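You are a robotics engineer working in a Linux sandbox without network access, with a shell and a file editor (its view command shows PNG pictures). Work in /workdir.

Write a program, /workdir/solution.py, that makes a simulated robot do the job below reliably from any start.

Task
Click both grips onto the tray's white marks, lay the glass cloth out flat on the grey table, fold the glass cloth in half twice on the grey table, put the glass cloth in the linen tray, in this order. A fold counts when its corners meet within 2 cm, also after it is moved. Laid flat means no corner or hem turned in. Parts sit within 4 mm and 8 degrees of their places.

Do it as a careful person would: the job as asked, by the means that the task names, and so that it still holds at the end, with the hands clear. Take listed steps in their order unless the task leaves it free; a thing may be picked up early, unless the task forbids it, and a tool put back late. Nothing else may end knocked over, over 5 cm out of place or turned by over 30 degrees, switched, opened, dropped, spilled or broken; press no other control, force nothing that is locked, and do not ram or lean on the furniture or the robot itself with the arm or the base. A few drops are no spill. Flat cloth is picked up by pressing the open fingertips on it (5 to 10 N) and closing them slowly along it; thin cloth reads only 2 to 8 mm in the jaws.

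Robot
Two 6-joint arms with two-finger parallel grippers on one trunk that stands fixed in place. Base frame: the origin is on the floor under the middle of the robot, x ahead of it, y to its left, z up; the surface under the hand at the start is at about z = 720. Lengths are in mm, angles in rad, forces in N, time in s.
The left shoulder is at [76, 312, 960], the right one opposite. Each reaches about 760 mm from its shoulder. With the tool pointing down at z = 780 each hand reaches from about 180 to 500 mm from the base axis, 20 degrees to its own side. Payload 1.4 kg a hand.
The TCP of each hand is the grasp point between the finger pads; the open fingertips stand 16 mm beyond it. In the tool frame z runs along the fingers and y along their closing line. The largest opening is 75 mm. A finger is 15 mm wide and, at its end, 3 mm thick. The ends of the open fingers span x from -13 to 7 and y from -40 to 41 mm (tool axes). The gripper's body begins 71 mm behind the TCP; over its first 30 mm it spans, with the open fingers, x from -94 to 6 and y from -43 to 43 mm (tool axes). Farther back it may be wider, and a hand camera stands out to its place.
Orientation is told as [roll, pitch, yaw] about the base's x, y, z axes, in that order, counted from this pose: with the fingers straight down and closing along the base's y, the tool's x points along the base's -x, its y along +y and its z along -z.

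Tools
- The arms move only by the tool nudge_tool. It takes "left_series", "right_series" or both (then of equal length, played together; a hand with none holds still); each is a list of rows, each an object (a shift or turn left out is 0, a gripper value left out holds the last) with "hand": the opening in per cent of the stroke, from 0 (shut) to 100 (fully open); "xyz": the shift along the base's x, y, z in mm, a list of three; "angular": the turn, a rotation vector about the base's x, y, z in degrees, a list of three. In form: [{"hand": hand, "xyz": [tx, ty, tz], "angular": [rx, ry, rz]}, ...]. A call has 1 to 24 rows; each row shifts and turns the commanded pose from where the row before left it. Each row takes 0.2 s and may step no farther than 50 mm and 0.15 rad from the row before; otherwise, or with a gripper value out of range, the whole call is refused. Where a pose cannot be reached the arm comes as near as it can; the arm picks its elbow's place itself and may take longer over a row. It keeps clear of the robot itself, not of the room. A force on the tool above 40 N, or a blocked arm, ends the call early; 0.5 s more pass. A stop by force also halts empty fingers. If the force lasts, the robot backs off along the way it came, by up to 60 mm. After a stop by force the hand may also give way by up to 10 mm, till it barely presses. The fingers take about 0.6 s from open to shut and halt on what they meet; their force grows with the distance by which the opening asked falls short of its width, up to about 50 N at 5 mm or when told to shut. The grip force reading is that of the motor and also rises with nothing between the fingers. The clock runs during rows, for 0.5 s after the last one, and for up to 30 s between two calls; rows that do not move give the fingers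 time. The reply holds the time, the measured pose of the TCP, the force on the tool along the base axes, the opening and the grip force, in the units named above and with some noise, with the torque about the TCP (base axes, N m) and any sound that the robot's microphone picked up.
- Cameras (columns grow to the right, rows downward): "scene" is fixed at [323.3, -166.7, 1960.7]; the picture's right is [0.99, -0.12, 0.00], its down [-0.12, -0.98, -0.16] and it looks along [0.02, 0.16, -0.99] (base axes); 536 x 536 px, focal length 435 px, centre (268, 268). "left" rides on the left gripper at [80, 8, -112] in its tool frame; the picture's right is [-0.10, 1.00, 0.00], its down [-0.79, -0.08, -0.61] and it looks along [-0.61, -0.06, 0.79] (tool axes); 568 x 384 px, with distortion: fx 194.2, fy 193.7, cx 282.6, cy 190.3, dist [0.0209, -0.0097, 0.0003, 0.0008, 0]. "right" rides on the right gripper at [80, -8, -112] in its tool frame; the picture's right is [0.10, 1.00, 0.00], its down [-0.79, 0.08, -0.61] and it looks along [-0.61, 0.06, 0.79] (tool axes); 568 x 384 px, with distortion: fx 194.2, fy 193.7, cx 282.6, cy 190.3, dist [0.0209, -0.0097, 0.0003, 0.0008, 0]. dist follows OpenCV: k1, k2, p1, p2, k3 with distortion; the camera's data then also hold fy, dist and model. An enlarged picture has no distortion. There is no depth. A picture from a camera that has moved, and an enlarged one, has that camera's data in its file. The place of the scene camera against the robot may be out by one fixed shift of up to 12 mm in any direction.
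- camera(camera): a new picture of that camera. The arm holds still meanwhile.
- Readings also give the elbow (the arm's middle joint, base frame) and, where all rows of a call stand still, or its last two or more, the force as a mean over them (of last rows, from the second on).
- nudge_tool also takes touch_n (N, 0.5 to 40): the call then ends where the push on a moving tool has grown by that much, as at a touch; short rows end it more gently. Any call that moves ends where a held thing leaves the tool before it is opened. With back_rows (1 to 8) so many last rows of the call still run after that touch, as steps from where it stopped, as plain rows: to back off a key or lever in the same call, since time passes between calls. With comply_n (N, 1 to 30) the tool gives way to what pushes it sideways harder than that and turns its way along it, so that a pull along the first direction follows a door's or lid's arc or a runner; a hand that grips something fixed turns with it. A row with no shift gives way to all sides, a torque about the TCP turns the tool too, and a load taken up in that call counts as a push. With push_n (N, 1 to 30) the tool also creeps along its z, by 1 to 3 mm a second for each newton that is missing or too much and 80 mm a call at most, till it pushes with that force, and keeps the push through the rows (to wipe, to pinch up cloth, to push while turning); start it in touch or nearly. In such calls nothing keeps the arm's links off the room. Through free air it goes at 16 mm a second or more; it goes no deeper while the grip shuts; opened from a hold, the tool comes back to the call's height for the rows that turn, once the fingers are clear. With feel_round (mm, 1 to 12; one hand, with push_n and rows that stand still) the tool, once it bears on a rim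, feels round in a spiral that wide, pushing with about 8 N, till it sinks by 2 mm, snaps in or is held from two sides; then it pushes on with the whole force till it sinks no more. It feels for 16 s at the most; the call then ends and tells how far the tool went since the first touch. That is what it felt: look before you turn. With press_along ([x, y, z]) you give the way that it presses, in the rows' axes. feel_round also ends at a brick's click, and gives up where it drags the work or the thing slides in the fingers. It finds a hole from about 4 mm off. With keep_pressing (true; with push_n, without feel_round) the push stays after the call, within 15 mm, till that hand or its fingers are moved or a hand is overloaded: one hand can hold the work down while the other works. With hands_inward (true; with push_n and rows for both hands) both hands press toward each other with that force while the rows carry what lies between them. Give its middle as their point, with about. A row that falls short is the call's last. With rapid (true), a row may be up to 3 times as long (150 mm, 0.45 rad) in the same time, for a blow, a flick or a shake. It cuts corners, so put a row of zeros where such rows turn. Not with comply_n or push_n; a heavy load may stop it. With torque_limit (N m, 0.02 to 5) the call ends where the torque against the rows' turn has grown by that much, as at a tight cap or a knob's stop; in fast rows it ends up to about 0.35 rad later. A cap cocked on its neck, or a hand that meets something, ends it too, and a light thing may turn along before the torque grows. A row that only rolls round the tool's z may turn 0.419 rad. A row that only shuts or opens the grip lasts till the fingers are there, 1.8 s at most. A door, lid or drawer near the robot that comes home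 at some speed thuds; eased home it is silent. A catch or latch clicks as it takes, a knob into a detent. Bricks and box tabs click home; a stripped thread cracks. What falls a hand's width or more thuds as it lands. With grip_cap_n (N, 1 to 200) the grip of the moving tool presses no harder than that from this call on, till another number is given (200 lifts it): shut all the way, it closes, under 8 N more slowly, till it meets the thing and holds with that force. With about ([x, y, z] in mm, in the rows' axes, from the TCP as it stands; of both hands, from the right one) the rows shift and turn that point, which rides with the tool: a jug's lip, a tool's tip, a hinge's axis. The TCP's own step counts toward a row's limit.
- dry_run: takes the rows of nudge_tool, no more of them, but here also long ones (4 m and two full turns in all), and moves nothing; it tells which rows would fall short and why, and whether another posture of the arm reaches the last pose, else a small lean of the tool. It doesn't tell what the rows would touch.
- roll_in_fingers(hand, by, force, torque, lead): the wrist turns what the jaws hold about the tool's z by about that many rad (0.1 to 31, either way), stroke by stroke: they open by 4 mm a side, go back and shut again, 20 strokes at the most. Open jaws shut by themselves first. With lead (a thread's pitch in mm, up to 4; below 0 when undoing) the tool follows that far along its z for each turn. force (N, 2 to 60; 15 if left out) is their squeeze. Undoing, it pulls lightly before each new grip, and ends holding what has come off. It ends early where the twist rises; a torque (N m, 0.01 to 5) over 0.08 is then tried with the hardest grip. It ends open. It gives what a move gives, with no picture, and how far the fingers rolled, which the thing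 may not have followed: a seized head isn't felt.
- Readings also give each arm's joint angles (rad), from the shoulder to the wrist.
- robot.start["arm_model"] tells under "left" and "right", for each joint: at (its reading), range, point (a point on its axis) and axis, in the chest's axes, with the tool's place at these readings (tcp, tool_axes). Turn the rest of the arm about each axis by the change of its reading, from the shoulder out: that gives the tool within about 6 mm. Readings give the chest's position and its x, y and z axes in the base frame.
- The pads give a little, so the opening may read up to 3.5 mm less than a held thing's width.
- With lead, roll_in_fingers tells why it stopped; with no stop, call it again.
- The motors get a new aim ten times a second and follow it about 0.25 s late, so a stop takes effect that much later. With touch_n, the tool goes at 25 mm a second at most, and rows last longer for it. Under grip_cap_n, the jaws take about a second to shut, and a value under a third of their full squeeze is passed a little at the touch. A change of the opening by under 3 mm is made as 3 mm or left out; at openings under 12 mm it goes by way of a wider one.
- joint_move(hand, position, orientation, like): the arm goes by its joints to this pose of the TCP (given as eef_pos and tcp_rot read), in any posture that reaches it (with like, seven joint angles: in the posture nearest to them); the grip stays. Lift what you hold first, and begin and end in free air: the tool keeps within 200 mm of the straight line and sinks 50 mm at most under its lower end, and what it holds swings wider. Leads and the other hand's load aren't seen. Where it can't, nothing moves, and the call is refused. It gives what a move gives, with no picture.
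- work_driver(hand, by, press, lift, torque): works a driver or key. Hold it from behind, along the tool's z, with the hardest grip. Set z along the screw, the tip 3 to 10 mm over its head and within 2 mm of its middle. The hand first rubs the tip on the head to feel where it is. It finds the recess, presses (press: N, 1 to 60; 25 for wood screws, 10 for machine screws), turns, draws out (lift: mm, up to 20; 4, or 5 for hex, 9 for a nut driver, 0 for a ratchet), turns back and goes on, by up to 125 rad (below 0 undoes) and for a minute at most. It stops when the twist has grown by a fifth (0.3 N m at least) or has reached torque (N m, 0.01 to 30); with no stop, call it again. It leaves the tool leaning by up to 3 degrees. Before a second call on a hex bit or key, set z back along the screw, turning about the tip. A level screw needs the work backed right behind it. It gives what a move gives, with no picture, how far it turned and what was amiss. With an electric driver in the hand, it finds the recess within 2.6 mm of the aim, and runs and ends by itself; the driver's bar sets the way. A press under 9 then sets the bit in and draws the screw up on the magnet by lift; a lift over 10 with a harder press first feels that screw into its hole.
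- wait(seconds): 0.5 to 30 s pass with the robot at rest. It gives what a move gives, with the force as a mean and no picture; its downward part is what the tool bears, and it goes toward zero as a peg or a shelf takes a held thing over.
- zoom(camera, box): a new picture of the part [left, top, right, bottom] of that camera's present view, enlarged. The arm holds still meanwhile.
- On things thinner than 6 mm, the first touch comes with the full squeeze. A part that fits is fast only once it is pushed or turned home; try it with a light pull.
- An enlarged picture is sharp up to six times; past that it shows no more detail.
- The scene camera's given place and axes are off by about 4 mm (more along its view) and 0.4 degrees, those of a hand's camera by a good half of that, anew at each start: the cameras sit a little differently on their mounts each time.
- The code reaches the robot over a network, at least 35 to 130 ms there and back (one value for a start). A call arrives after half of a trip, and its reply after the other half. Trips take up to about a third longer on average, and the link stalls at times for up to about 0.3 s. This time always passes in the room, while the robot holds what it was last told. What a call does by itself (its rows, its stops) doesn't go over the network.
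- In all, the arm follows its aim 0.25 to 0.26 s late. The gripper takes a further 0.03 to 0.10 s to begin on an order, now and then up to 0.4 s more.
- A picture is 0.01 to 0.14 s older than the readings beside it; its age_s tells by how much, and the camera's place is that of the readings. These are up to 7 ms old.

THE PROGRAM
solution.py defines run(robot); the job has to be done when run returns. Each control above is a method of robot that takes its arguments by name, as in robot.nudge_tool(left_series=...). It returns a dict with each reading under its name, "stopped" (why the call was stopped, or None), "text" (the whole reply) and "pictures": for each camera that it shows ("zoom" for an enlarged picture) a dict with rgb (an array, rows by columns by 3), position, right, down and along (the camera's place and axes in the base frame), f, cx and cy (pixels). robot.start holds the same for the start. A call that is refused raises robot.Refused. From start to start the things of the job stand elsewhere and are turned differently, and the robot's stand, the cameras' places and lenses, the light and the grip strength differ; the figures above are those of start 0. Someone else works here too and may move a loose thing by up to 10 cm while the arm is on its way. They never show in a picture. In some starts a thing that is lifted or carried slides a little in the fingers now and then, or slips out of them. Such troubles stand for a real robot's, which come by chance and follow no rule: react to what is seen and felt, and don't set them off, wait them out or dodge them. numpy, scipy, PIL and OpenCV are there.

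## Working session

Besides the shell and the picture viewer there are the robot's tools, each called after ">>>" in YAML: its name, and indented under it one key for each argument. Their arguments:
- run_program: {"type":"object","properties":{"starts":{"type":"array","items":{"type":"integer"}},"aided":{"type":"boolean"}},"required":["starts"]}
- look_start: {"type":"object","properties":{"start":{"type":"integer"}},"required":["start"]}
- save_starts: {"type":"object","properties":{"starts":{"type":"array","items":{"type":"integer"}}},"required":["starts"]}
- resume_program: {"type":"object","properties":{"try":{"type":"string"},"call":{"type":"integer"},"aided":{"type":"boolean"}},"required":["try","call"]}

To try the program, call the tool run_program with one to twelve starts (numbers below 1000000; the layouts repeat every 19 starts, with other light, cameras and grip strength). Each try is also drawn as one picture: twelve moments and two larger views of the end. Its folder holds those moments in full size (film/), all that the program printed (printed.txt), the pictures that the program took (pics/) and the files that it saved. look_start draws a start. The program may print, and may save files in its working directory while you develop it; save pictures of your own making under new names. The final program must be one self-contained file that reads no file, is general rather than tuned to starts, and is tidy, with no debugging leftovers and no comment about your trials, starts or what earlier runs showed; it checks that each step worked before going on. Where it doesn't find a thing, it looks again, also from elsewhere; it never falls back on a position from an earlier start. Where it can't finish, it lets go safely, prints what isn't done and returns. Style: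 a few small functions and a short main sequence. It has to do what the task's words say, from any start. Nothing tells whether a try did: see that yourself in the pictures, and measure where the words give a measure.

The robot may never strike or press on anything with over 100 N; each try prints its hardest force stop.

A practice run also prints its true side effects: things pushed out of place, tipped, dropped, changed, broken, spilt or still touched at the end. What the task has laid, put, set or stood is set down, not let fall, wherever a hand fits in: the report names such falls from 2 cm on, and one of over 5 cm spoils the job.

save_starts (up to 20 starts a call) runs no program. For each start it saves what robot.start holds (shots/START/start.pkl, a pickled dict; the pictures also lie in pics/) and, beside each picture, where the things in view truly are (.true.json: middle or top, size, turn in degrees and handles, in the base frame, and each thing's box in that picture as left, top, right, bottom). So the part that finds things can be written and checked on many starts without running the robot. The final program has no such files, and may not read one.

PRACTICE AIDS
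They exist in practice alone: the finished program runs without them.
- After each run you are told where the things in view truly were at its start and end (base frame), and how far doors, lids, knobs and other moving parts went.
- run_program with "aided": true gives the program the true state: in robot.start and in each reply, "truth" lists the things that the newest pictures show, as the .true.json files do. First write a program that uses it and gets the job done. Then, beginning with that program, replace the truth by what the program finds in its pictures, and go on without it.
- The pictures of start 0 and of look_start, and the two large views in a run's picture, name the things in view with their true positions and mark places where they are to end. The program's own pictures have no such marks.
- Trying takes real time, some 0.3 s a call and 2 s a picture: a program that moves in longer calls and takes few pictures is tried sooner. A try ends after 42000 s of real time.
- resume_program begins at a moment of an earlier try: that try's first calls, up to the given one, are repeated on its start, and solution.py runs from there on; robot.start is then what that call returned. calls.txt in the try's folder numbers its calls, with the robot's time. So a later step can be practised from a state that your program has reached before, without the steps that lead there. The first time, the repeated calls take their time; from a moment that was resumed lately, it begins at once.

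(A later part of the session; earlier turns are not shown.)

```bash
cd /workdir && cat src/5_cloth.py
```

```text
# ---------------------------------------------------------------- taking hold of the cloth

TOUCH = TABLE + TIP  # the TCP's height when the fingertips stand on the table
PINCH = 42.0  # the opening with which the pinch of a hem begins
MIDDLE_PINCH = 48.0  # and that of the middle line
INSET = (30.0, 9.0)  # from a corner to its pinch: along the long edge, and inward
NEAR_EDGE = 285.0  # where the spread cloth is to begin, clear of the trunk


def sight_tray(rig, tray):
    """Learn both arms' errors from the tray, in postures like those for the cloth."""
    for hand in HANDS:
        for across, z, degrees, lean in ((-190, 880, 40, 25), (-170, 830, 15, 30)):
            place = tray.point(-110, across, z)
            rig.travel({hand: holding(rig, hand, np.r_[max(place[0], 335), place[1:]], facing(degrees, lean))})
            rig.sight_fingers(hand)
            rig.locate(hand, tray.outline, yellowness)
        park(rig, [hand])


def leaning(rig, hand, place, degrees, leans=(20, 27, 34, 41, 47, 10, 0, -10, -20, -28)):
    """The tool at a place with the first lean that reaches it."""
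    for lean in leans:
        pose = Pose(place, facing(degrees, lean))
        if rig.reaches(hand, pose) and rig.reaches(hand, pose, 12 * UP) and rig.reaches(hand, raised(pose, 90)):
            return pose
    raise Trouble("a place on the cloth is out of reach")


def tilted(rot, way, degrees):
    """A tool's orientation with the wrist tipped along a level way."""
    return turn(np.radians(degrees) * np.cross(UP, way)) @ rot


def holding(rig, hand, place, rot, way=heading(180)):
    """The pose at a place, tilted along a way or leant as little as the reach needs."""
    for tilt, lean in sorted(product(range(-42, 46, 7), range(-25, 46, 5)), key=lambda change: 2 * change[0] ** 2 + change[1] ** 2):
        pose = Pose(place, tilted(rot, way, tilt) @ turn([0.0, -np.radians(lean), 0.0]))
        if rig.reaches(hand, pose):
            if tilt or lean: print("      holding", hand, place, tilt, lean)  # DEV
            return pose
    raise Trouble("a place for the cloth is out of reach")


def through(*stages):
    return {h: [stage[h] for stage in stages] for h in stages[0]}


def approach(rig, cloth, goals, opening):
    """Come over a cloth that lies level, and match the hands' pictures to it."""
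    rig.jaws(list(goals), opening)
    rig.travel({h: holding(rig, h, goal.pos + 120 * UP, goal.rot) for h, goal in goals.items()})
    for hand in goals:
        rig.locate(hand, cloth.outline, greenness)
    rig.move({h: raised(goal, 50) for h, goal in goals.items()})
    for hand in goals:
        rig.locate(hand, cloth.outline, greenness)


def bear_down(rig, goals, force, fingers=2):
    """Press the open fingertips down till they have found the table's height, and with two fingers its slope; gives the poses in which they rest."""
    rig.settle({h: raised(goal, 8) for h, goal in goals.items()})
    rig.move({h: raised(goal, 1) for h, goal in goals.items()}, step=8)
    for _ in range(4):
        with suppress(Trouble):
            rig.press(goals, force)
        misses = [rig.rests_at(h, goal, fingers) for h, goal in goals.items()]
        print("      felt", [(round(m[0], 1), round(np.degrees(m[1]), 2)) for m in misses], [rig.now[h + "_contact_force"][2] for h in goals], [rig.pose(h).pos - goal.pos for h, goal in goals.items()])  # DEV
        goals = {h: Pose(at(rig.pose(h).pos, goal.pos[2]), goal.rot) for h, goal in goals.items()}
        if all((fingers < 2 or abs(slope) < 0.008) and abs(height) < 2 for height, slope in misses):
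            break
    return goals


def pinch(rig, goals, force=10, fingers=2):
    """Press the open fingertips on the cloth, gather a pleat, take it with the weight off and lift it a little; gives the poses of the pinch."""
    goals = bear_down(rig, goals, 12, fingers)
    peek(rig, goals, "pressed")  # DEV
    narrow = max(max(rig.width(h) for h in goals) - 32, 13)
    for _ in range(6):
        with suppress(Trouble):  # a call may end as the cloth shifts under the fingers
            rig.press(goals, force)
            rig.jaws(list(goals), *np.arange(max(rig.width(h) for h in goals) - 7, narrow + 3, -7), narrow)
            break
    peek(rig, goals, "gathered")  # DEV
    with suppress(Trouble):
        rig.move({h: raised(goal, 1.5) for h, goal in goals.items()}, step=8)
    for _ in range(3):
        with suppress(Trouble):
            rig.jaws(list(goals), 0)
            break
    print("      shut", [rig.pose(h).pos - goal.pos for h, goal in goals.items()])  # DEV
    with suppress(Trouble):
        rig.move({h: raised(goal, 22) for h, goal in goals.items()}, step=15)
    peek(rig, goals, f"pinched {[rig.width(h) for h in goals]}")  # DEV
    return goals


def check_hold(rig, hands, layers=1):
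    if not all(1.8 * layers - 0.9 < rig.width(h) < 6.5 for h in hands):
        raise Trouble("the fingers do not hold the cloth")


def smooth_out(rig, goals, outward):
    """Set pinched hems down, and open the fingers on them so that the outer ones iron the pleats flat."""
    rig.settle({h: raised(goal, 8) for h, goal in goals.items()}, within=2, tries=2)
    rig.move({h: raised(goal, 1) for h, goal in goals.items()}, step=8)
    rig.press(goals, 5)
    openings = np.linspace(14, PINCH, 4)
    paths = {h: [Pose(goal.pos + opening / 2 * outward[h], goal.rot) for opening in openings] for h, goal in goals.items()}
    rig.move(paths, load=5 * UP, openings=openings)
    peek(rig, goals, "opened")  # DEV
    lift_off(rig, goals)


def set_down(rig):
    """Draw what the hands still hold of the cloth down onto the table, and let go of it."""
    poses = {h: rig.pose(h) for h in HANDS if 1 < rig.width(h) < 8 and rig.pose(h).pos[2] > TOUCH + 45}
    if poses:
        with suppress(Trouble):
            rig.move({h: holding(rig, h, at((LANE, pose.pos[1]), TOUCH + 20), facing(bearing(pose.rot[:, 1]) - 90, 10)) for h, pose in poses.items()}, step=20)
    let_go(rig, HANDS)


# ---------------------------------------------------------------- spreading

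def outward_of(corner):
    return side_of(corner.hand) * heading(corner.inward + 90)


def corner_pose(rig, hand, corner, inset=INSET):
    return leaning(rig, hand, at(corner.place - inset[0] * outward_of(corner) + inset[1] * heading(corner.inward), TOUCH), corner.inward)


def close_look(rig, hand, corner, within):
    """Find a corner again in the hand's picture."""
    view = rig.glance(hand)
    seen = find_corners(view, corner.place, within + 45, corner.inward + np.arange(-15, 16, 3), step=0.5 if within < 30 else 1.0, doubt=0.08)
    print("   near", hand, [(round(float(k.score), 2), (k.place - corner.place)[:2].round(1).tolist(), int(k.inward), k.hand, k.hemmed) for k in seen]); save("close", view.image)  # DEV
    seen = [other for other in seen if other[3:] == corner[3:] and norm(other.place - corner.place) < within]
    if not seen:
        raise Trouble("the corner is no longer there")
    return seen[0]


def touch_corner(rig, hand, corner):
    """Stand the fingertips on a corner, which also tells the table's height there; gives the corner as the hand saw it."""
    rig.jaws([hand], 24)
    rig.travel({hand: raised(corner_pose(rig, hand, corner), 90)})
    rig.move({hand: raised(corner_pose(rig, hand, corner), 55)})
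    corner = close_look(rig, hand, corner, 45)
    bear_down(rig, {hand: corner_pose(rig, hand, corner, (23, 13))}, 8)
    return corner


def take_corner(rig, hand, corner):
    """Pinch up the hem next to a corner, with the outer finger just on its edge."""
    corner = touch_corner(rig, hand, corner)
    lift_off(rig, [hand])
    for roll in (0.0, 1.0, -1.0, 0.0):
        rig.jaws([hand], 62)
        rig.move({hand: raised(corner_pose(rig, hand, corner), 55)})
        with suppress(Trouble):
            corner = close_look(rig, hand, corner, 30)
        rig.settle({hand: raised(corner_pose(rig, hand, corner), 8)}, within=1.5)
        with suppress(Trouble):
            corner = close_look(rig, hand, corner, 15)
        rig.jaws([hand], PINCH)
        goal = corner_pose(rig, hand, corner, (29 + 3 * (hand == "right"), 9))
        goals = pinch(rig, {hand: Pose(goal.pos, tilted(goal.rot, outward_of(corner), roll))}, fingers=1 if roll else 2)
        if 1.2 < rig.width(hand) < 3.3:
            return goals[hand]
        if rig.width(hand) > 1.2:
            smooth_out(rig, goals, {hand: outward_of(corner)})
    raise Trouble("a corner would not be pinched")


def draw_out(rig, hand, corner, target):
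    """Slide a corner to another place under the open fingertips, and turn it square to the robot."""
    touch_corner(rig, hand, corner)
    rig.move({hand: leaning(rig, hand, at(target, TOUCH), 0)}, step=12, load=7 * UP)
    peek(rig, [hand], "slid")  # DEV
    lift_off(rig, [hand])
    park(rig, [hand])


def tighten(rig, stage, span, most):
    """Draw the hands apart till the cloth holds them back; gives the span that keeps it just taut."""
    for span in np.arange(span + 12, most, 12):
        rig.move(stage(span), step=10)
        reached = (rig.pose("left").pos - rig.pose("right").pos)[1]
        if span - reached > 14:
            break
    print("   span", span, round(reached, 1))  # DEV
    return reached + 5


def hang_and_lay(rig, corners, middle):
    """Lift the cloth by two corners till it hangs free, and draw it down over the table."""
    first = take_corner(rig, "right", corners["right"])
    rig.move({"right": Pose(first.pos - 20 * outward_of(corners["right"]) + 15 * UP, first.rot)}, step=15)
    take_corner(rig, "left", corners["left"])

    def both(x, height, lean, span, splay=0.0):
        rots = {h: tilted(facing(0, lean), heading(-90 * side_of(h)), splay) for h in HANDS}
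        return {h: Pose(np.array([x, middle + side_of(h) * span / 2 - TIP * rot[1, 2], TOUCH + height]), rot) for h, rot in rots.items()}

    def furthest(xs, height, lean):
        return next((x for x in xs if all(rig.reaches(h, pose) for h, pose in both(x, height, lean, span).items())), xs[-1])

    span = LONG - 2 * INSET[0] - PINCH - 20
    far, end = furthest(range(720, 400, -10), SHORT, 82) - 8, furthest(range(int(NEAR_EDGE), 400, 5), 0, 0) + INSET[1]
    rig.move(through(both(430, 170, 45, span - 15), both(540, SHORT, 68, span), both(far, SHORT, 82, span)), step=25)
    span = tighten(rig, lambda span: both(far, SHORT, 82, span), span, LONG - 20)
    peek(rig, [], f"hang {far} {end}")  # DEV
    rig.move(through(both(far, SHORT - 35, 80, span), both(end + 110, 100, 30, span, 12), both(end + 30, 28, 5, span, 25)), step=20)
    peek(rig, HANDS, "over")  # DEV
    rig.move(through(both(end + 2, 5, 0, span, 25), both(end + 2, 6, 0, span)), step=10)  # with the fingers splayed, the corners' tips land pointing outward
    peek(rig, HANDS, "down")  # DEV
    smooth_out(rig, both(end + 2, 0, 0, span - 14, -3), {h: side_of(h) * heading(90) for h in HANDS})
    park(rig)


def spread_further(rig, cloth, middle):
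    """Take one step toward a flat cloth."""
    corners = near_pair(cloth)
    if not corners:
        raise Trouble("no two corners lie open")
    left = corners["left"]
    if norm(left.place - corners["right"].place) < 300:
        target = left.place + 130 * heading(left.inward + 135)
        draw_out(rig, "right", left, (max(target[0], 350), target[1]))
    else:
        hang_and_lay(rig, corners, middle)


def flat_corner(rig, cloth, hand, place, inward):
    """The corner of the spread cloth near a place, as a list that is empty unless it lies open; a hand looks for one that the scene camera does not show."""
    def shown(view):
        seen = find_corners(view, place, 80, inward + np.arange(-15, 16, 5), step=1.0)
        print("   shows", [(round(float(k.score), 2), (k.place - place)[:2].round(1).tolist(), int(k.inward), k.hand, k.hemmed) for k in seen])  # DEV
        return [corner.place for corner in seen if corner.score > 0.72 and norm(corner.place - place) < 40][:1]

    if found := shown(cloth.view):
        return found
    rig.travel({hand: holding(rig, hand, at(place + 113 * heading(inward), TOUCH + 90), facing(cloth.line - 90 * side_of(hand), 10))})
    with suppress(Trouble):
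        found = shown(rig.locate(hand, cloth.outline, greenness))
    park(rig, [hand])
    return found


def flat_ends(rig, cloth, pleat):
    """The middles of the left and the right end, if all four corners lie open with edges of full length between them; the pinched one may lack a pleat."""
    if not cloth.measures(FLAT, (16, 120)):  # furniture may hide the far part from the scene camera
        return None
    near = [found for h in HANDS for found in flat_corner(rig, cloth, h, cloth.point(-1, side_of(h)), cloth.line)]
    if len(near) < 2:
        return None
    line = bearing(near[0] - near[1]) - 90
    far = [found for h, place in zip(HANDS, near) for found in flat_corner(rig, cloth, h, place + SHORT * heading(line), line + 180)]
    ring = np.array(near + far[::-1])
    print("   sides", norm(ring - np.roll(ring, -1, 0), axis=1))  # DEV
    if len(far) < 2 or (norm(ring - np.roll(ring, -1, 0), axis=1) < np.array([LONG, SHORT] * 2) - (pleat, 22, 22, 22)).any():
        return None
    return dict(zip(HANDS, np.mean([near, far], axis=0)))


# ---------------------------------------------------------------- folding

def end_near(rig, guess, degrees):
    """The middle of the cloth's end that lies near a place, looking along the cloth toward it."""
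    points = grid(at(guess, CLOTH_LEVEL), (50, 110), degrees)
    green = rig.look(guess, 120).sample(points, greenness) > 0
    across = green[:10].mean(0) > 0.8
    if across.sum() < 40:
        raise Trouble("the cloth's end is not in sight")
    last = len(green) - 1 - green[::-1, across].argmax(0)
    print("      end", last[::14] - 50)  # DEV
    return points[int(np.median(last)), 110]


def end_of(rig, cloth, hand):
    return end_near(rig, cloth.point(0, side_of(hand)), cloth.line + 90 * side_of(hand))


def stripe_border(view, place, line, reach=20, level=CLOTH_LEVEL - 1):
    """The point near a place where, going along a bearing, the green gives way to a stripe."""
    points = grid(at(place, level), (reach, 6), line, 0.25)
    green = (view.sample(points, greenness) > 0).mean(1) > 0.5
    ends = np.nonzero(green[:-1] & ~green[1:])[0]
    if not len(ends):
        raise Trouble("a stripe is not in sight")
    return points[ends[0], 24]


def holds_middle(rig, hand, line):
    """Whether the next stripes show a pinch to be a small pleat right on the middle line."""
    view, place = rig.glance(hand), rig.pose(hand).pos
    far, near = (stripe_border(view, place + 55 * heading(way), way, 35) for way in (line, line + 180))
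    print("      lopsided", hand, round((far - place) @ heading(line), 1), round((near - place) @ heading(line), 1))  # DEV
    return abs((far + near - 2 * place) @ heading(line) - STRIPE) < 10 and norm(far - near) > 106


def take_middle(rig, hand, goal, line):
    """Pinch up the long middle line at one of its ends."""
    level = goal.rot
    for roll in (0.0, -1.0, 1.0, -2.0):
        rig.jaws([hand], MIDDLE_PINCH)
        rig.settle({hand: raised(goal, 9)})
        goal = Pose(at(stripe_border(rig.glance(hand), goal.pos, line), TOUCH), tilted(level, heading(line), roll))
        held = pinch(rig, {hand: goal}, force=14, fingers=1)
        if 1.2 < rig.width(hand) < 3.3 and holds_middle(rig, hand, line):
            return held[hand]
        print("   RETRY middle", hand, rig.width(hand))  # DEV
        smooth_out(rig, held, {hand: np.zeros(3)})
    raise Trouble("the cloth's middle would not be pinched")


def first_fold(rig, cloth, ends, middle):
    """Lift the long middle line till both halves hang together, and draw them down away from the robot."""
    line = bearing(ends["left"] - ends["right"]) - 90
    print("   ends", round(line - cloth.line, 1), [end + STRIPE / 2 * heading(line) - cloth.point(0, side_of(h)) for h, end in ends.items()])  # DEV
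    ends = {h: end_near(rig, end + STRIPE / 2 * heading(line), line + 90 * side_of(h)) for h, end in ends.items()}
    goals = {h: leaning(rig, h, at(ends[h] - 14 * side_of(h) * heading(line + 90), TOUCH), line - 90 * side_of(h), (10, 0, 20)) for h in HANDS}
    approach(rig, cloth, goals, MIDDLE_PINCH)
    goals = {h: take_middle(rig, h, goal, line) for h, goal in goals.items()}
    span, end = norm(goals["left"].pos - goals["right"].pos) + 12, 500

    def both(x, height):
        hanging = height > 100  # both ends are swept back and the left one lands first, or its corner would be run over
        places = {h: np.array([x, middle + side_of(h) * span / 2, TOUCH + height - 7 * side_of(h) * hanging]) for h in HANDS}
        return {h: holding(rig, h, places[h], facing(side_of(h) * (20 * hanging - 90), 10)) for h in HANDS}

    rig.move(through(both(460, 185), both(end - 238, 175)), step=20)
    check_hold(rig, HANDS)
    peek(rig, HANDS, "hang")  # DEV
    rig.move(through(*(both(end - short, height) for short, height in ((232, 166), (155, 138)))), step=15)
    peek(rig, HANDS, "touch")  # DEV
    rig.move(through(*(both(end - short, height) for short, height in ((105, 108), (58, 62), (14, 18), (0, 9)))), step=15)
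    rig.move(through(*(both(end + opening / 2, 8) for opening in (16, 32, 48))), openings=(16, 32, 48))
    rig.move(through(both(end + 24, 9), both(end + 22, 55)), step=15)
    park(rig)


def second_fold(rig, cloth, tray):
    """Sweep up both layers of the strip's right end, and roll it over onto the left one."""
    start, way = at(end_of(rig, cloth, "right"), TOUCH), heading(cloth.line + 90)

    def over(forward, height, tilt=0.0):
        return {"right": holding(rig, "right", start + forward * way + height * UP, tilted(facing(cloth.line, 15), -way, tilt), -way)}

    approach(rig, cloth, over(15.5, 1, 2.4), 52)
    pinch(rig, over(15.5, 1, 2.4))
    check_hold(rig, ["right"], layers=2)
    end = end_of(rig, cloth, "left")
    view = rig.look(end, 120)
    rig.move(through(over(70, 70), over(160, 140), over(LONG / 2, 175)), step=20)
    lay_on_end(rig, tray, view, end, cloth.line)
    park(rig, ["right"])


def lay_on_end(rig, tray, view, end, line):
    """Lay the hem in the right hand on the strip's other end, steering by how that hand sees what a scene picture showed."""
    way, upright, outline = heading(line + 90), facing(line, 15), green_outline(view, grid(end, (110, 55)))
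    place = at(stripe_border(view, end - 39 * way, line, 35), TOUCH) + STRIPE / 2 * heading(line)
    rot = holding(rig, "right", place + 22 * way + 50 * UP, upright, -way).rot
    place -= 37 * at((rot - upright)[:, 2], 0)  # the hem hangs the way that the fingers point

    def over(forward, height):
        return {"right": Pose(place + forward * way + height * UP, rot)}

    def sight_end():
        with suppress(Trouble):
            rig.locate("right", lambda _: outline, greenness, least=140)
        print("   rel", (rig.pose("right").pos - place) @ np.c_[heading(line), way, UP])  # DEV

    rig.move(through(over(-114, 125), over(-64, 80)), step=15)
    rig.calibration = rig.calibration.loosened("right", Calibration.SWUNG)
    with suppress(Trouble):
        rig.locate("right", tray.outline, yellowness)
    sight_end()
    rig.settle(over(-40, 57), within=2, tries=2)
    sight_end()
    for tries_left in (2, 1, 0):
        rig.settle(over(-17, 57), within=2, tries=2)
        rig.settle(over(0, 14), within=2, tries=1)
        sight_end()
        if abs((rig.pose("right").pos - place) @ heading(line)) < 3.5 or not tries_left:
            break
        rig.move(over(-47, 92), step=15)
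    rig.jaws(["right"], 14, 34, 34)
    rig.move(through(over(6, 32), over(6, 70)), step=10)


def rolled_back(cloth):
    """How far from the packet's loose end the edges of its top layers show."""
    points = grid(cloth.point(0, 1) - 60 * heading(cloth.line + 90), (60, 66), cloth.line - 90)
    steep = np.abs(ndimage.gaussian_filter(np.log(cloth.view.sample(points, lightness) + 10), (1, 2), order=(1, 0))) > 0.022
    green = ndimage.binary_erosion((cloth.view.sample(points, greenness) > 0)[[15, -1]].all(0), iterations=4, border_value=1)
    return np.percentile(np.r_[0, (steep * np.arange(len(steep))[:, None]).max(0)[green]], 75)


def spreader(pin, way, opening, roll):
    """The left tool with one finger at a pin and the other one further along a way, lifted by a roll."""
    return {"left": Pose(pin.pos + opening / 2 * (way + np.radians(roll) * UP), tilted(pin.rot, -way, roll))}


def pin_down(rig, cloth, back, aside, opening, roll):
    """Stand the left fingers on the packet, the rear one at a distance from the loose end; gives that finger's pose."""
    way, end = heading(cloth.line + 90), end_of(rig, cloth, "left")
    pin = leaning(rig, "left", at(end - back * way + aside * heading(cloth.line), TOUCH + 4), cloth.line, (15, 20, 27, 10))
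    goals = spreader(pin, way, opening, roll)
    approach(rig, cloth, goals, opening)
    return Pose(at(bear_down(rig, goals, 8, 1 if roll else 2)["left"].pos - opening / 2 * way, pin.pos[2]), pin.rot)


def stroke(rig, cloth, pin, stages, force):
    """Move the free finger through stages of opening and roll while the other one stays on its pin."""
    with suppress(Trouble):
        rig.move(through(*(spreader(pin, heading(cloth.line + 90), *stage) for stage in stages)), load=force * UP, openings=[stage[0] for stage in stages])


def lift_off(rig, hands):
    rig.move({h: [raised(rig.pose(h), height) for height in (0, 45)] for h in hands}, step=12)


def unroll(rig, cloth):
    """Pin the packet behind its rolled hem with one finger, and push the roll open with the other."""
    pin = pin_down(rig, cloth, rolled_back(cloth) + 26, -25, 13, 3)
    peek(rig, ["left"], "pinned")  # DEV
    stroke(rig, cloth, pin, [(opening, 3) for opening in np.linspace(13, STROKE, 9)], 7)
    peek(rig, ["left"], "stroked")  # DEV
    lift_off(rig, ["left"])
    park(rig, ["left"])


def uncurl(rig, cloth):
    """Pin the packet with one finger, stroke its curled corners down with the other, and bend them the other way."""
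    pin = pin_down(rig, cloth, 75, -55, 26, 0)
    stroke(rig, cloth, pin, ((26, 3), (33, 4.5), (40, 5), (48, 4), (55, 3.5), (62, 3)), 6)
    stroke(rig, cloth, pin, [(opening, 0) for opening in (62, 62, 55, 48, 41, 34)], 11)
    peek(rig, ["left"], "gathered")  # DEV
    stroke(rig, cloth, pin, [(opening, 0) for opening in (42, 50, 58)], 7)
    lift_off(rig, ["left"])
    peek(rig, ["left"], "up")  # DEV
    park(rig, ["left"])


# ---------------------------------------------------------------- putting it away

LANE = 345.0  # the x along which the packet is pushed past the tray
OVERHANG = 33.0  # how far the packet's loose end juts over the table's edge to be taken


def slide_to_edge(rig, cloth, edge):
    """Push the packet under the fingertips past the tray, till its loose end juts over the table's left edge."""
    line, way = cloth.line, heading(cloth.line + 90)
    loose, closed = (end_of(rig, cloth, hand) for hand in HANDS)
    start = holding(rig, "left", at(loose - 75 * way, TOUCH + 4), facing(line - 30, 10))
    approach(rig, cloth, {"left": start}, 20)
    rig.settle({"left": raised(start, 8)}, within=2, tries=2)
    rig.move({"left": raised(start, 1)}, step=8)
    rig.press({"left": start}, 6)
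    fold, trim = edge + OVERHANG - LONG / 2, rig.trim["left"].copy()
    last = fold + (rig.pose("left").pos - closed) @ way
    path = [holding(rig, "left", at((LANE, start.pos[1] + share * (last - start.pos[1])), TOUCH + 4), facing(-30, 10)) for share in (0.1, 0.5, 1)]
    rig.move({"left": path}, step=15, load=6 * UP)
    for _ in range(4):
        miss = at(path[-1].pos - rig.pose("left").pos, 0)
        print("   miss", miss)  # DEV
        with suppress(Trouble):
            miss[1] = np.clip(fold - end_near(rig, (LANE, fold), -90)[1], miss[1] - 15, miss[1] + 15)
        print("   seen", miss)  # DEV
        if -4 < miss[1] < 2.5:
            break
        rig.trim["left"][:3] += 0.8 * miss
        rig.move({"left": path[-1]}, step=8, load=6 * UP)
    rig.trim["left"], stop = trim, rig.pose("left")
    peek(rig, ["left"], "slid")  # DEV
    rig.press({"left": stop}, 6)  # the pull has to be off before the weight is, or the top layers would be drawn on
    rig.move({"left": [raised(stop, height) for height in (0, 45)]}, step=12)
    park(rig, ["left"])


def take_packet(rig, tray, place):
    """Bring one finger up under the end that juts out at a place on the table's edge, and shut the other on all four layers."""
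    def jaw(out, height, opening=STROKE):
        return {"left": Pose(place + out * heading(90) + height * UP - TIP * rot[:, 2] - (opening / 2 + 1.5) * rot[:, 1], rot)}

    for lean in (10, 15, 20, 25, 30, 5, 0):
        rot = tilted(facing(15, lean), heading(105), 50)
        if all(rig.reaches("left", jaw(*stage)["left"]) for stage in ((50, 90), (50, -38), (10, -38))):
            break
    else:
        raise Trouble("the table's edge is out of reach")
    print("   lean", lean)  # DEV
    rig.jaws(["left"], STROKE)
    rig.travel(jaw(50, 90))
    with suppress(Trouble):
        rig.locate("left", tray.outline, yellowness)
    rig.move(jaw(50, -5))
    rig.settle(jaw(45, -33), within=2, tries=2)
    rig.settle(jaw(11, -33), within=1.5)
    peek(rig, ["left"], "under")  # DEV
    rig.move(through(jaw(7, -22), jaw(8, -12), jaw(9, 3)), step=8)
    peek(rig, ["left"], "up")  # DEV
    with suppress(Trouble):
        rig.move(through(*(jaw(8, 3, opening) for opening in (55, 35, 14))), openings=(55, 35, 14))
    rig.jaws(["left"], 0)
    peek(rig, ["left"], f"shut {rig.width('left')}")  # DEV
    if not 2.8 < rig.width("left") < 6.5:
        rig.jaws(["left"], 35)
        rig.move(through(jaw(45, 3, 35), jaw(50, 50, 35)), step=12)
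        raise Trouble("the fingers do not hold all four layers")


def lay_in_tray(rig, tray):
    """Let the packet hang from its level loose end, and draw it down into the tray away from the robot."""
    start, hem = rig.pose("left").pos, heading(0) @ rig.pose("left").rot
    lean, last = np.degrees(np.arctan2(hem[2], -hem[0])), 85

    def carried(place, degrees, tilt=-20):  # with the wrist tipped back, the corners cannot fold under
        ahead = heading(degrees + 90)
        return holding(rig, "left", place, tilted(facing(degrees, lean), ahead, tilt), ahead)

    def over(along, height):
        return carried(tray.point(along, 14, FLOOR + TIP + height), tray.yaw - 90, -20 if height > 100 else -8)

    rig.move({"left": [carried(start + (0, -18, 14), 0, 20), carried(start + (0, -36, 25), 0, -8)]}, step=15)
    rig.move({"left": [carried(start + (0, -112, 104), 0), carried(at(start + (0, -195, 0), TOUCH + 192), 0),
                       carried(at(start + (0, -180, 0), TOUCH + 295), -30), over(-130, 295), over(-146, 245)]}, step=20)
    peek(rig, ["left"], "hang")  # DEV
    check_hold(rig, ["left"], layers=2)
    wipe = ((-148, 226), (-115, 212), (-70, 197), (-20, 175))  # the fold is dragged along the floor, or it would roll as it lands
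    rig.move({"left": [over(*stage) for stage in (*wipe, (20, 135), (50, 90), (75, 45), (last, 18))]}, step=14)
    peek(rig, ["left"], "low")  # DEV
    rig.move({"left": [over(last + opening / 2, 18) for opening in (14, 26)]}, openings=(14, 26))
    rig.move({"left": [over(last + 35, 18), over(last + 38, 45), over(last + 30, 90)]}, step=15)
    park(rig)
```

```bash
cd /workdir && cat src/6_main.py && cat dev/w1b.py && cat b.sh strip.py rep.sh
```

```text
# ---------------------------------------------------------------- the job

def make_room(rig):
    """Slide the tray away along the table's left edge; gives that edge's y."""
    tray = search(rig, find_tray)
    edge = search(rig, left_edge, tray)
    print("   edges", edge, [(t["top"][0] - 390, t["top"][1] + 475) for t in true_things(rig, "grey table")])  # DEV
    sight_tray(rig, tray)
    bring_tray(rig, Tray(np.array([LANE + 276, min(edge - 132, 378)]), 0.0, ()))
    return edge


def fold_and_stow(rig):
    """Look at the cloth and take the step that its shape calls for, till it lies folded in the tray."""
    make_room = (lambda rig: rig.resumed[0]) if hasattr(rig, "resumed") else globals()["make_room"]  # DEV
    edge, folds = make_room(rig), 0
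    folds = rig.resumed[1] if hasattr(rig, "resumed") else 0  # DEV
    spreads = 0  # DEV
    for step in range(18):
        try:
            tray, cloth = search(rig, find_tray), search(rig, Cloth)
            dump(rig)  # DEV
            middle = min(-45, tray.right_edge() - 290)
            print("   box", cloth.centre, cloth.size, round(cloth.line, 1), "folds", folds, "edge", edge)  # DEV
            if tray.level_under(cloth.centre) == FLOOR:
                if not cloth.measures(PACKET, 24):
                    print("Not done: the cloth is in the tray, but its folds have slipped.")
                return
            if folds >= 2 and cloth.measures(PACKET, 30 * (folds - 1)):
                print("   rolled", rolled_back(cloth))  # DEV
                if folds == 2 and rolled_back(cloth) > 48:
                    print("STEP unroll")  # DEV
                    unrolls = locals().get("unrolls", 0) + 1  # DEV
                    if unrolls > 3: break  # DEV
                    unroll(rig, cloth)
                elif folds == 2:
                    folds = 3
                    print("STEP uncurl")  # DEV
                    uncurl(rig, cloth)
                elif cloth.point(0, 1)[1] < edge + 14:
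                    print("STEP slide")  # DEV
                    slide_to_edge(rig, cloth, edge)
                else:
                    print("STEP stow")  # DEV
                    stows = locals().get("stows", 0) + 1  # DEV
                    if stows > 2: break  # DEV
                    take_packet(rig, tray, at((cloth.point(0, 1)[0] - 9, edge), TABLE))
                    lay_in_tray(rig, tray)
            elif folds and cloth.measures(STRIP, 18):
                folds = 2
                print("STEP fold2")  # DEV
                second_fold(rig, cloth, tray)
            elif ends := flat_ends(rig, cloth, 12 if step < 5 else 22):
                folds = 1
                print("STEP fold1")  # DEV
                first_fold(rig, cloth, ends, middle)
            else:
                spreads += 1  # DEV
                if spreads > 6: break  # DEV
                folds = 0
                print("STEP spread")  # DEV
                spread_further(rig, cloth, middle)
        except Trouble as trouble:
            print(f"Looking again: {trouble}.")
            if "no two corners" in str(trouble): break  # DEV
            set_down(rig)
    raise Trouble(("it does not lie flat", "the first fold failed", "the second fold failed", "it is folded, but still on the table")[folds])


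def attempt(rig, what, step, *args):
    """Give what a step gives, or True; where it fails, let go and say what is not done."""
    try:
        return step(rig, *args) or True
    except Trouble as trouble:
        print(f"Not done: {what} ({trouble}).")
        builtins.print("FAILED", what, trouble)  # DEV
        with suppress(Trouble):
            set_down(rig)
        return False


def run(robot):
    rig = Rig(robot)
    with suppress(Trouble):
        park(rig)
    if home := attempt(rig, "any part of the job", search, find_tray):
        if attempt(rig, "clicking on both grips, and all work on the cloth", fit_grips):
            attempt(rig, "folding the cloth and putting it in the tray", fold_and_stow)
        print("STEP home")  # DEV
        attempt(rig, "putting the tray back in its place", bring_tray, home, 18)
        Cloth(rig.look)  # DEV
import re,json,sys
S={}
for r in ('188_start127','188_start146','185_start118','177_start111','188_start141'):
    T=open(f'runs/{r}/log.txt').read().split('STEP fold1')[1]
    st=eval([l for l in T.split('\n') if l.startswith('STATE')][0].split(' ',2)[2])['state']
    l=[l for l in T.split('\n') if 'peek hang' in l][0]; p=eval(l[l.index('[['):l.index(']]')+2])
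    S[round(json.load(open(f'runs/{r}/pics/000_scene.json'))['position'][0])]=(st,(p[0][1]+p[1][1])/2,p[0][1]-p[1][1]+3)
open('dev/w1.py','w').write(f"S={S}\nPATH={sys.argv[1]}\n"+'''
def run(robot):
    rig=Rig(robot); st,middle,span=S[round(rig.scene.centre[0])]; restore(rig,st); end=500
    def both(x, height, tilt=0, yaw=20):
        hanging = height > 100
        places = {h: np.array([x, middle + side_of(h) * span / 2, TOUCH + height - 7 * side_of(h) * hanging]) for h in HANDS}
        return {h: holding(rig, h, places[h], tilted(facing(side_of(h) * (yaw * hanging - 90), 10), heading(0), tilt)) for h in HANDS}
    rig.aim={h: rig.command(h,p) for h,p in both(262,175).items()}
    for short,height,*more in PATH:
        rig.move(both(end-short,height,*more),step=15); peek(rig,["left"],f"{short} {height}")
    rig.move(through(*(both(end + opening / 2, 8) for opening in (16, 32, 48))), openings=(16, 32, 48))
    rig.move(through(both(end + 24, 9), both(end + 22, 55)), step=15)
    park(rig); Cloth(rig.look)
    builtins.print(open("log.txt").read())
''')
#!/bin/bash
./mk.sh src/1_core.py src/0_dev.py src/2_vision.py src/3_tray.py src/4_see.py src/5_cloth.py "$@"
#!/usr/bin/env python3
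# builds the final solution.py from src/, without the DEV lines
import re, py_compile
text = "".join(open(f"/workdir/src/{n}.py").read() for n in ("1_core", "2_vision", "3_tray", "4_see", "5_cloth", "6_main"))
text = "".join(l for l in text.splitlines(True) if not l.rstrip().endswith("# DEV"))
text = re.sub(r"\n{4,}", "\n\n\n", text)
open("/workdir/solution.py", "w").write(text)
py_compile.compile("/workdir/solution.py", doraise=True)
print("stripped", len(text.splitlines()))
#!/bin/bash
for d in $(ls -dv runs/$1_start*); do echo -n "${d#*start}: "; grep "TRUE cloth" $d/log.txt | tail -1 | sed 's/.*13://; s/{}//' | tr '\n' ' '; grep -h "^STEP\|Looking\|SEARCH\|RETRY\|Not done" $d/log.txt | cut -c1-70 | tr '\n' ' ' | sed 's/STEP //g'; echo; done
grep "note:" runs/$1_start*/log.txt | grep -v snap | sed 's/.*start//; s/.log.txt: *note//' | cut -c1-150 | head -20
```

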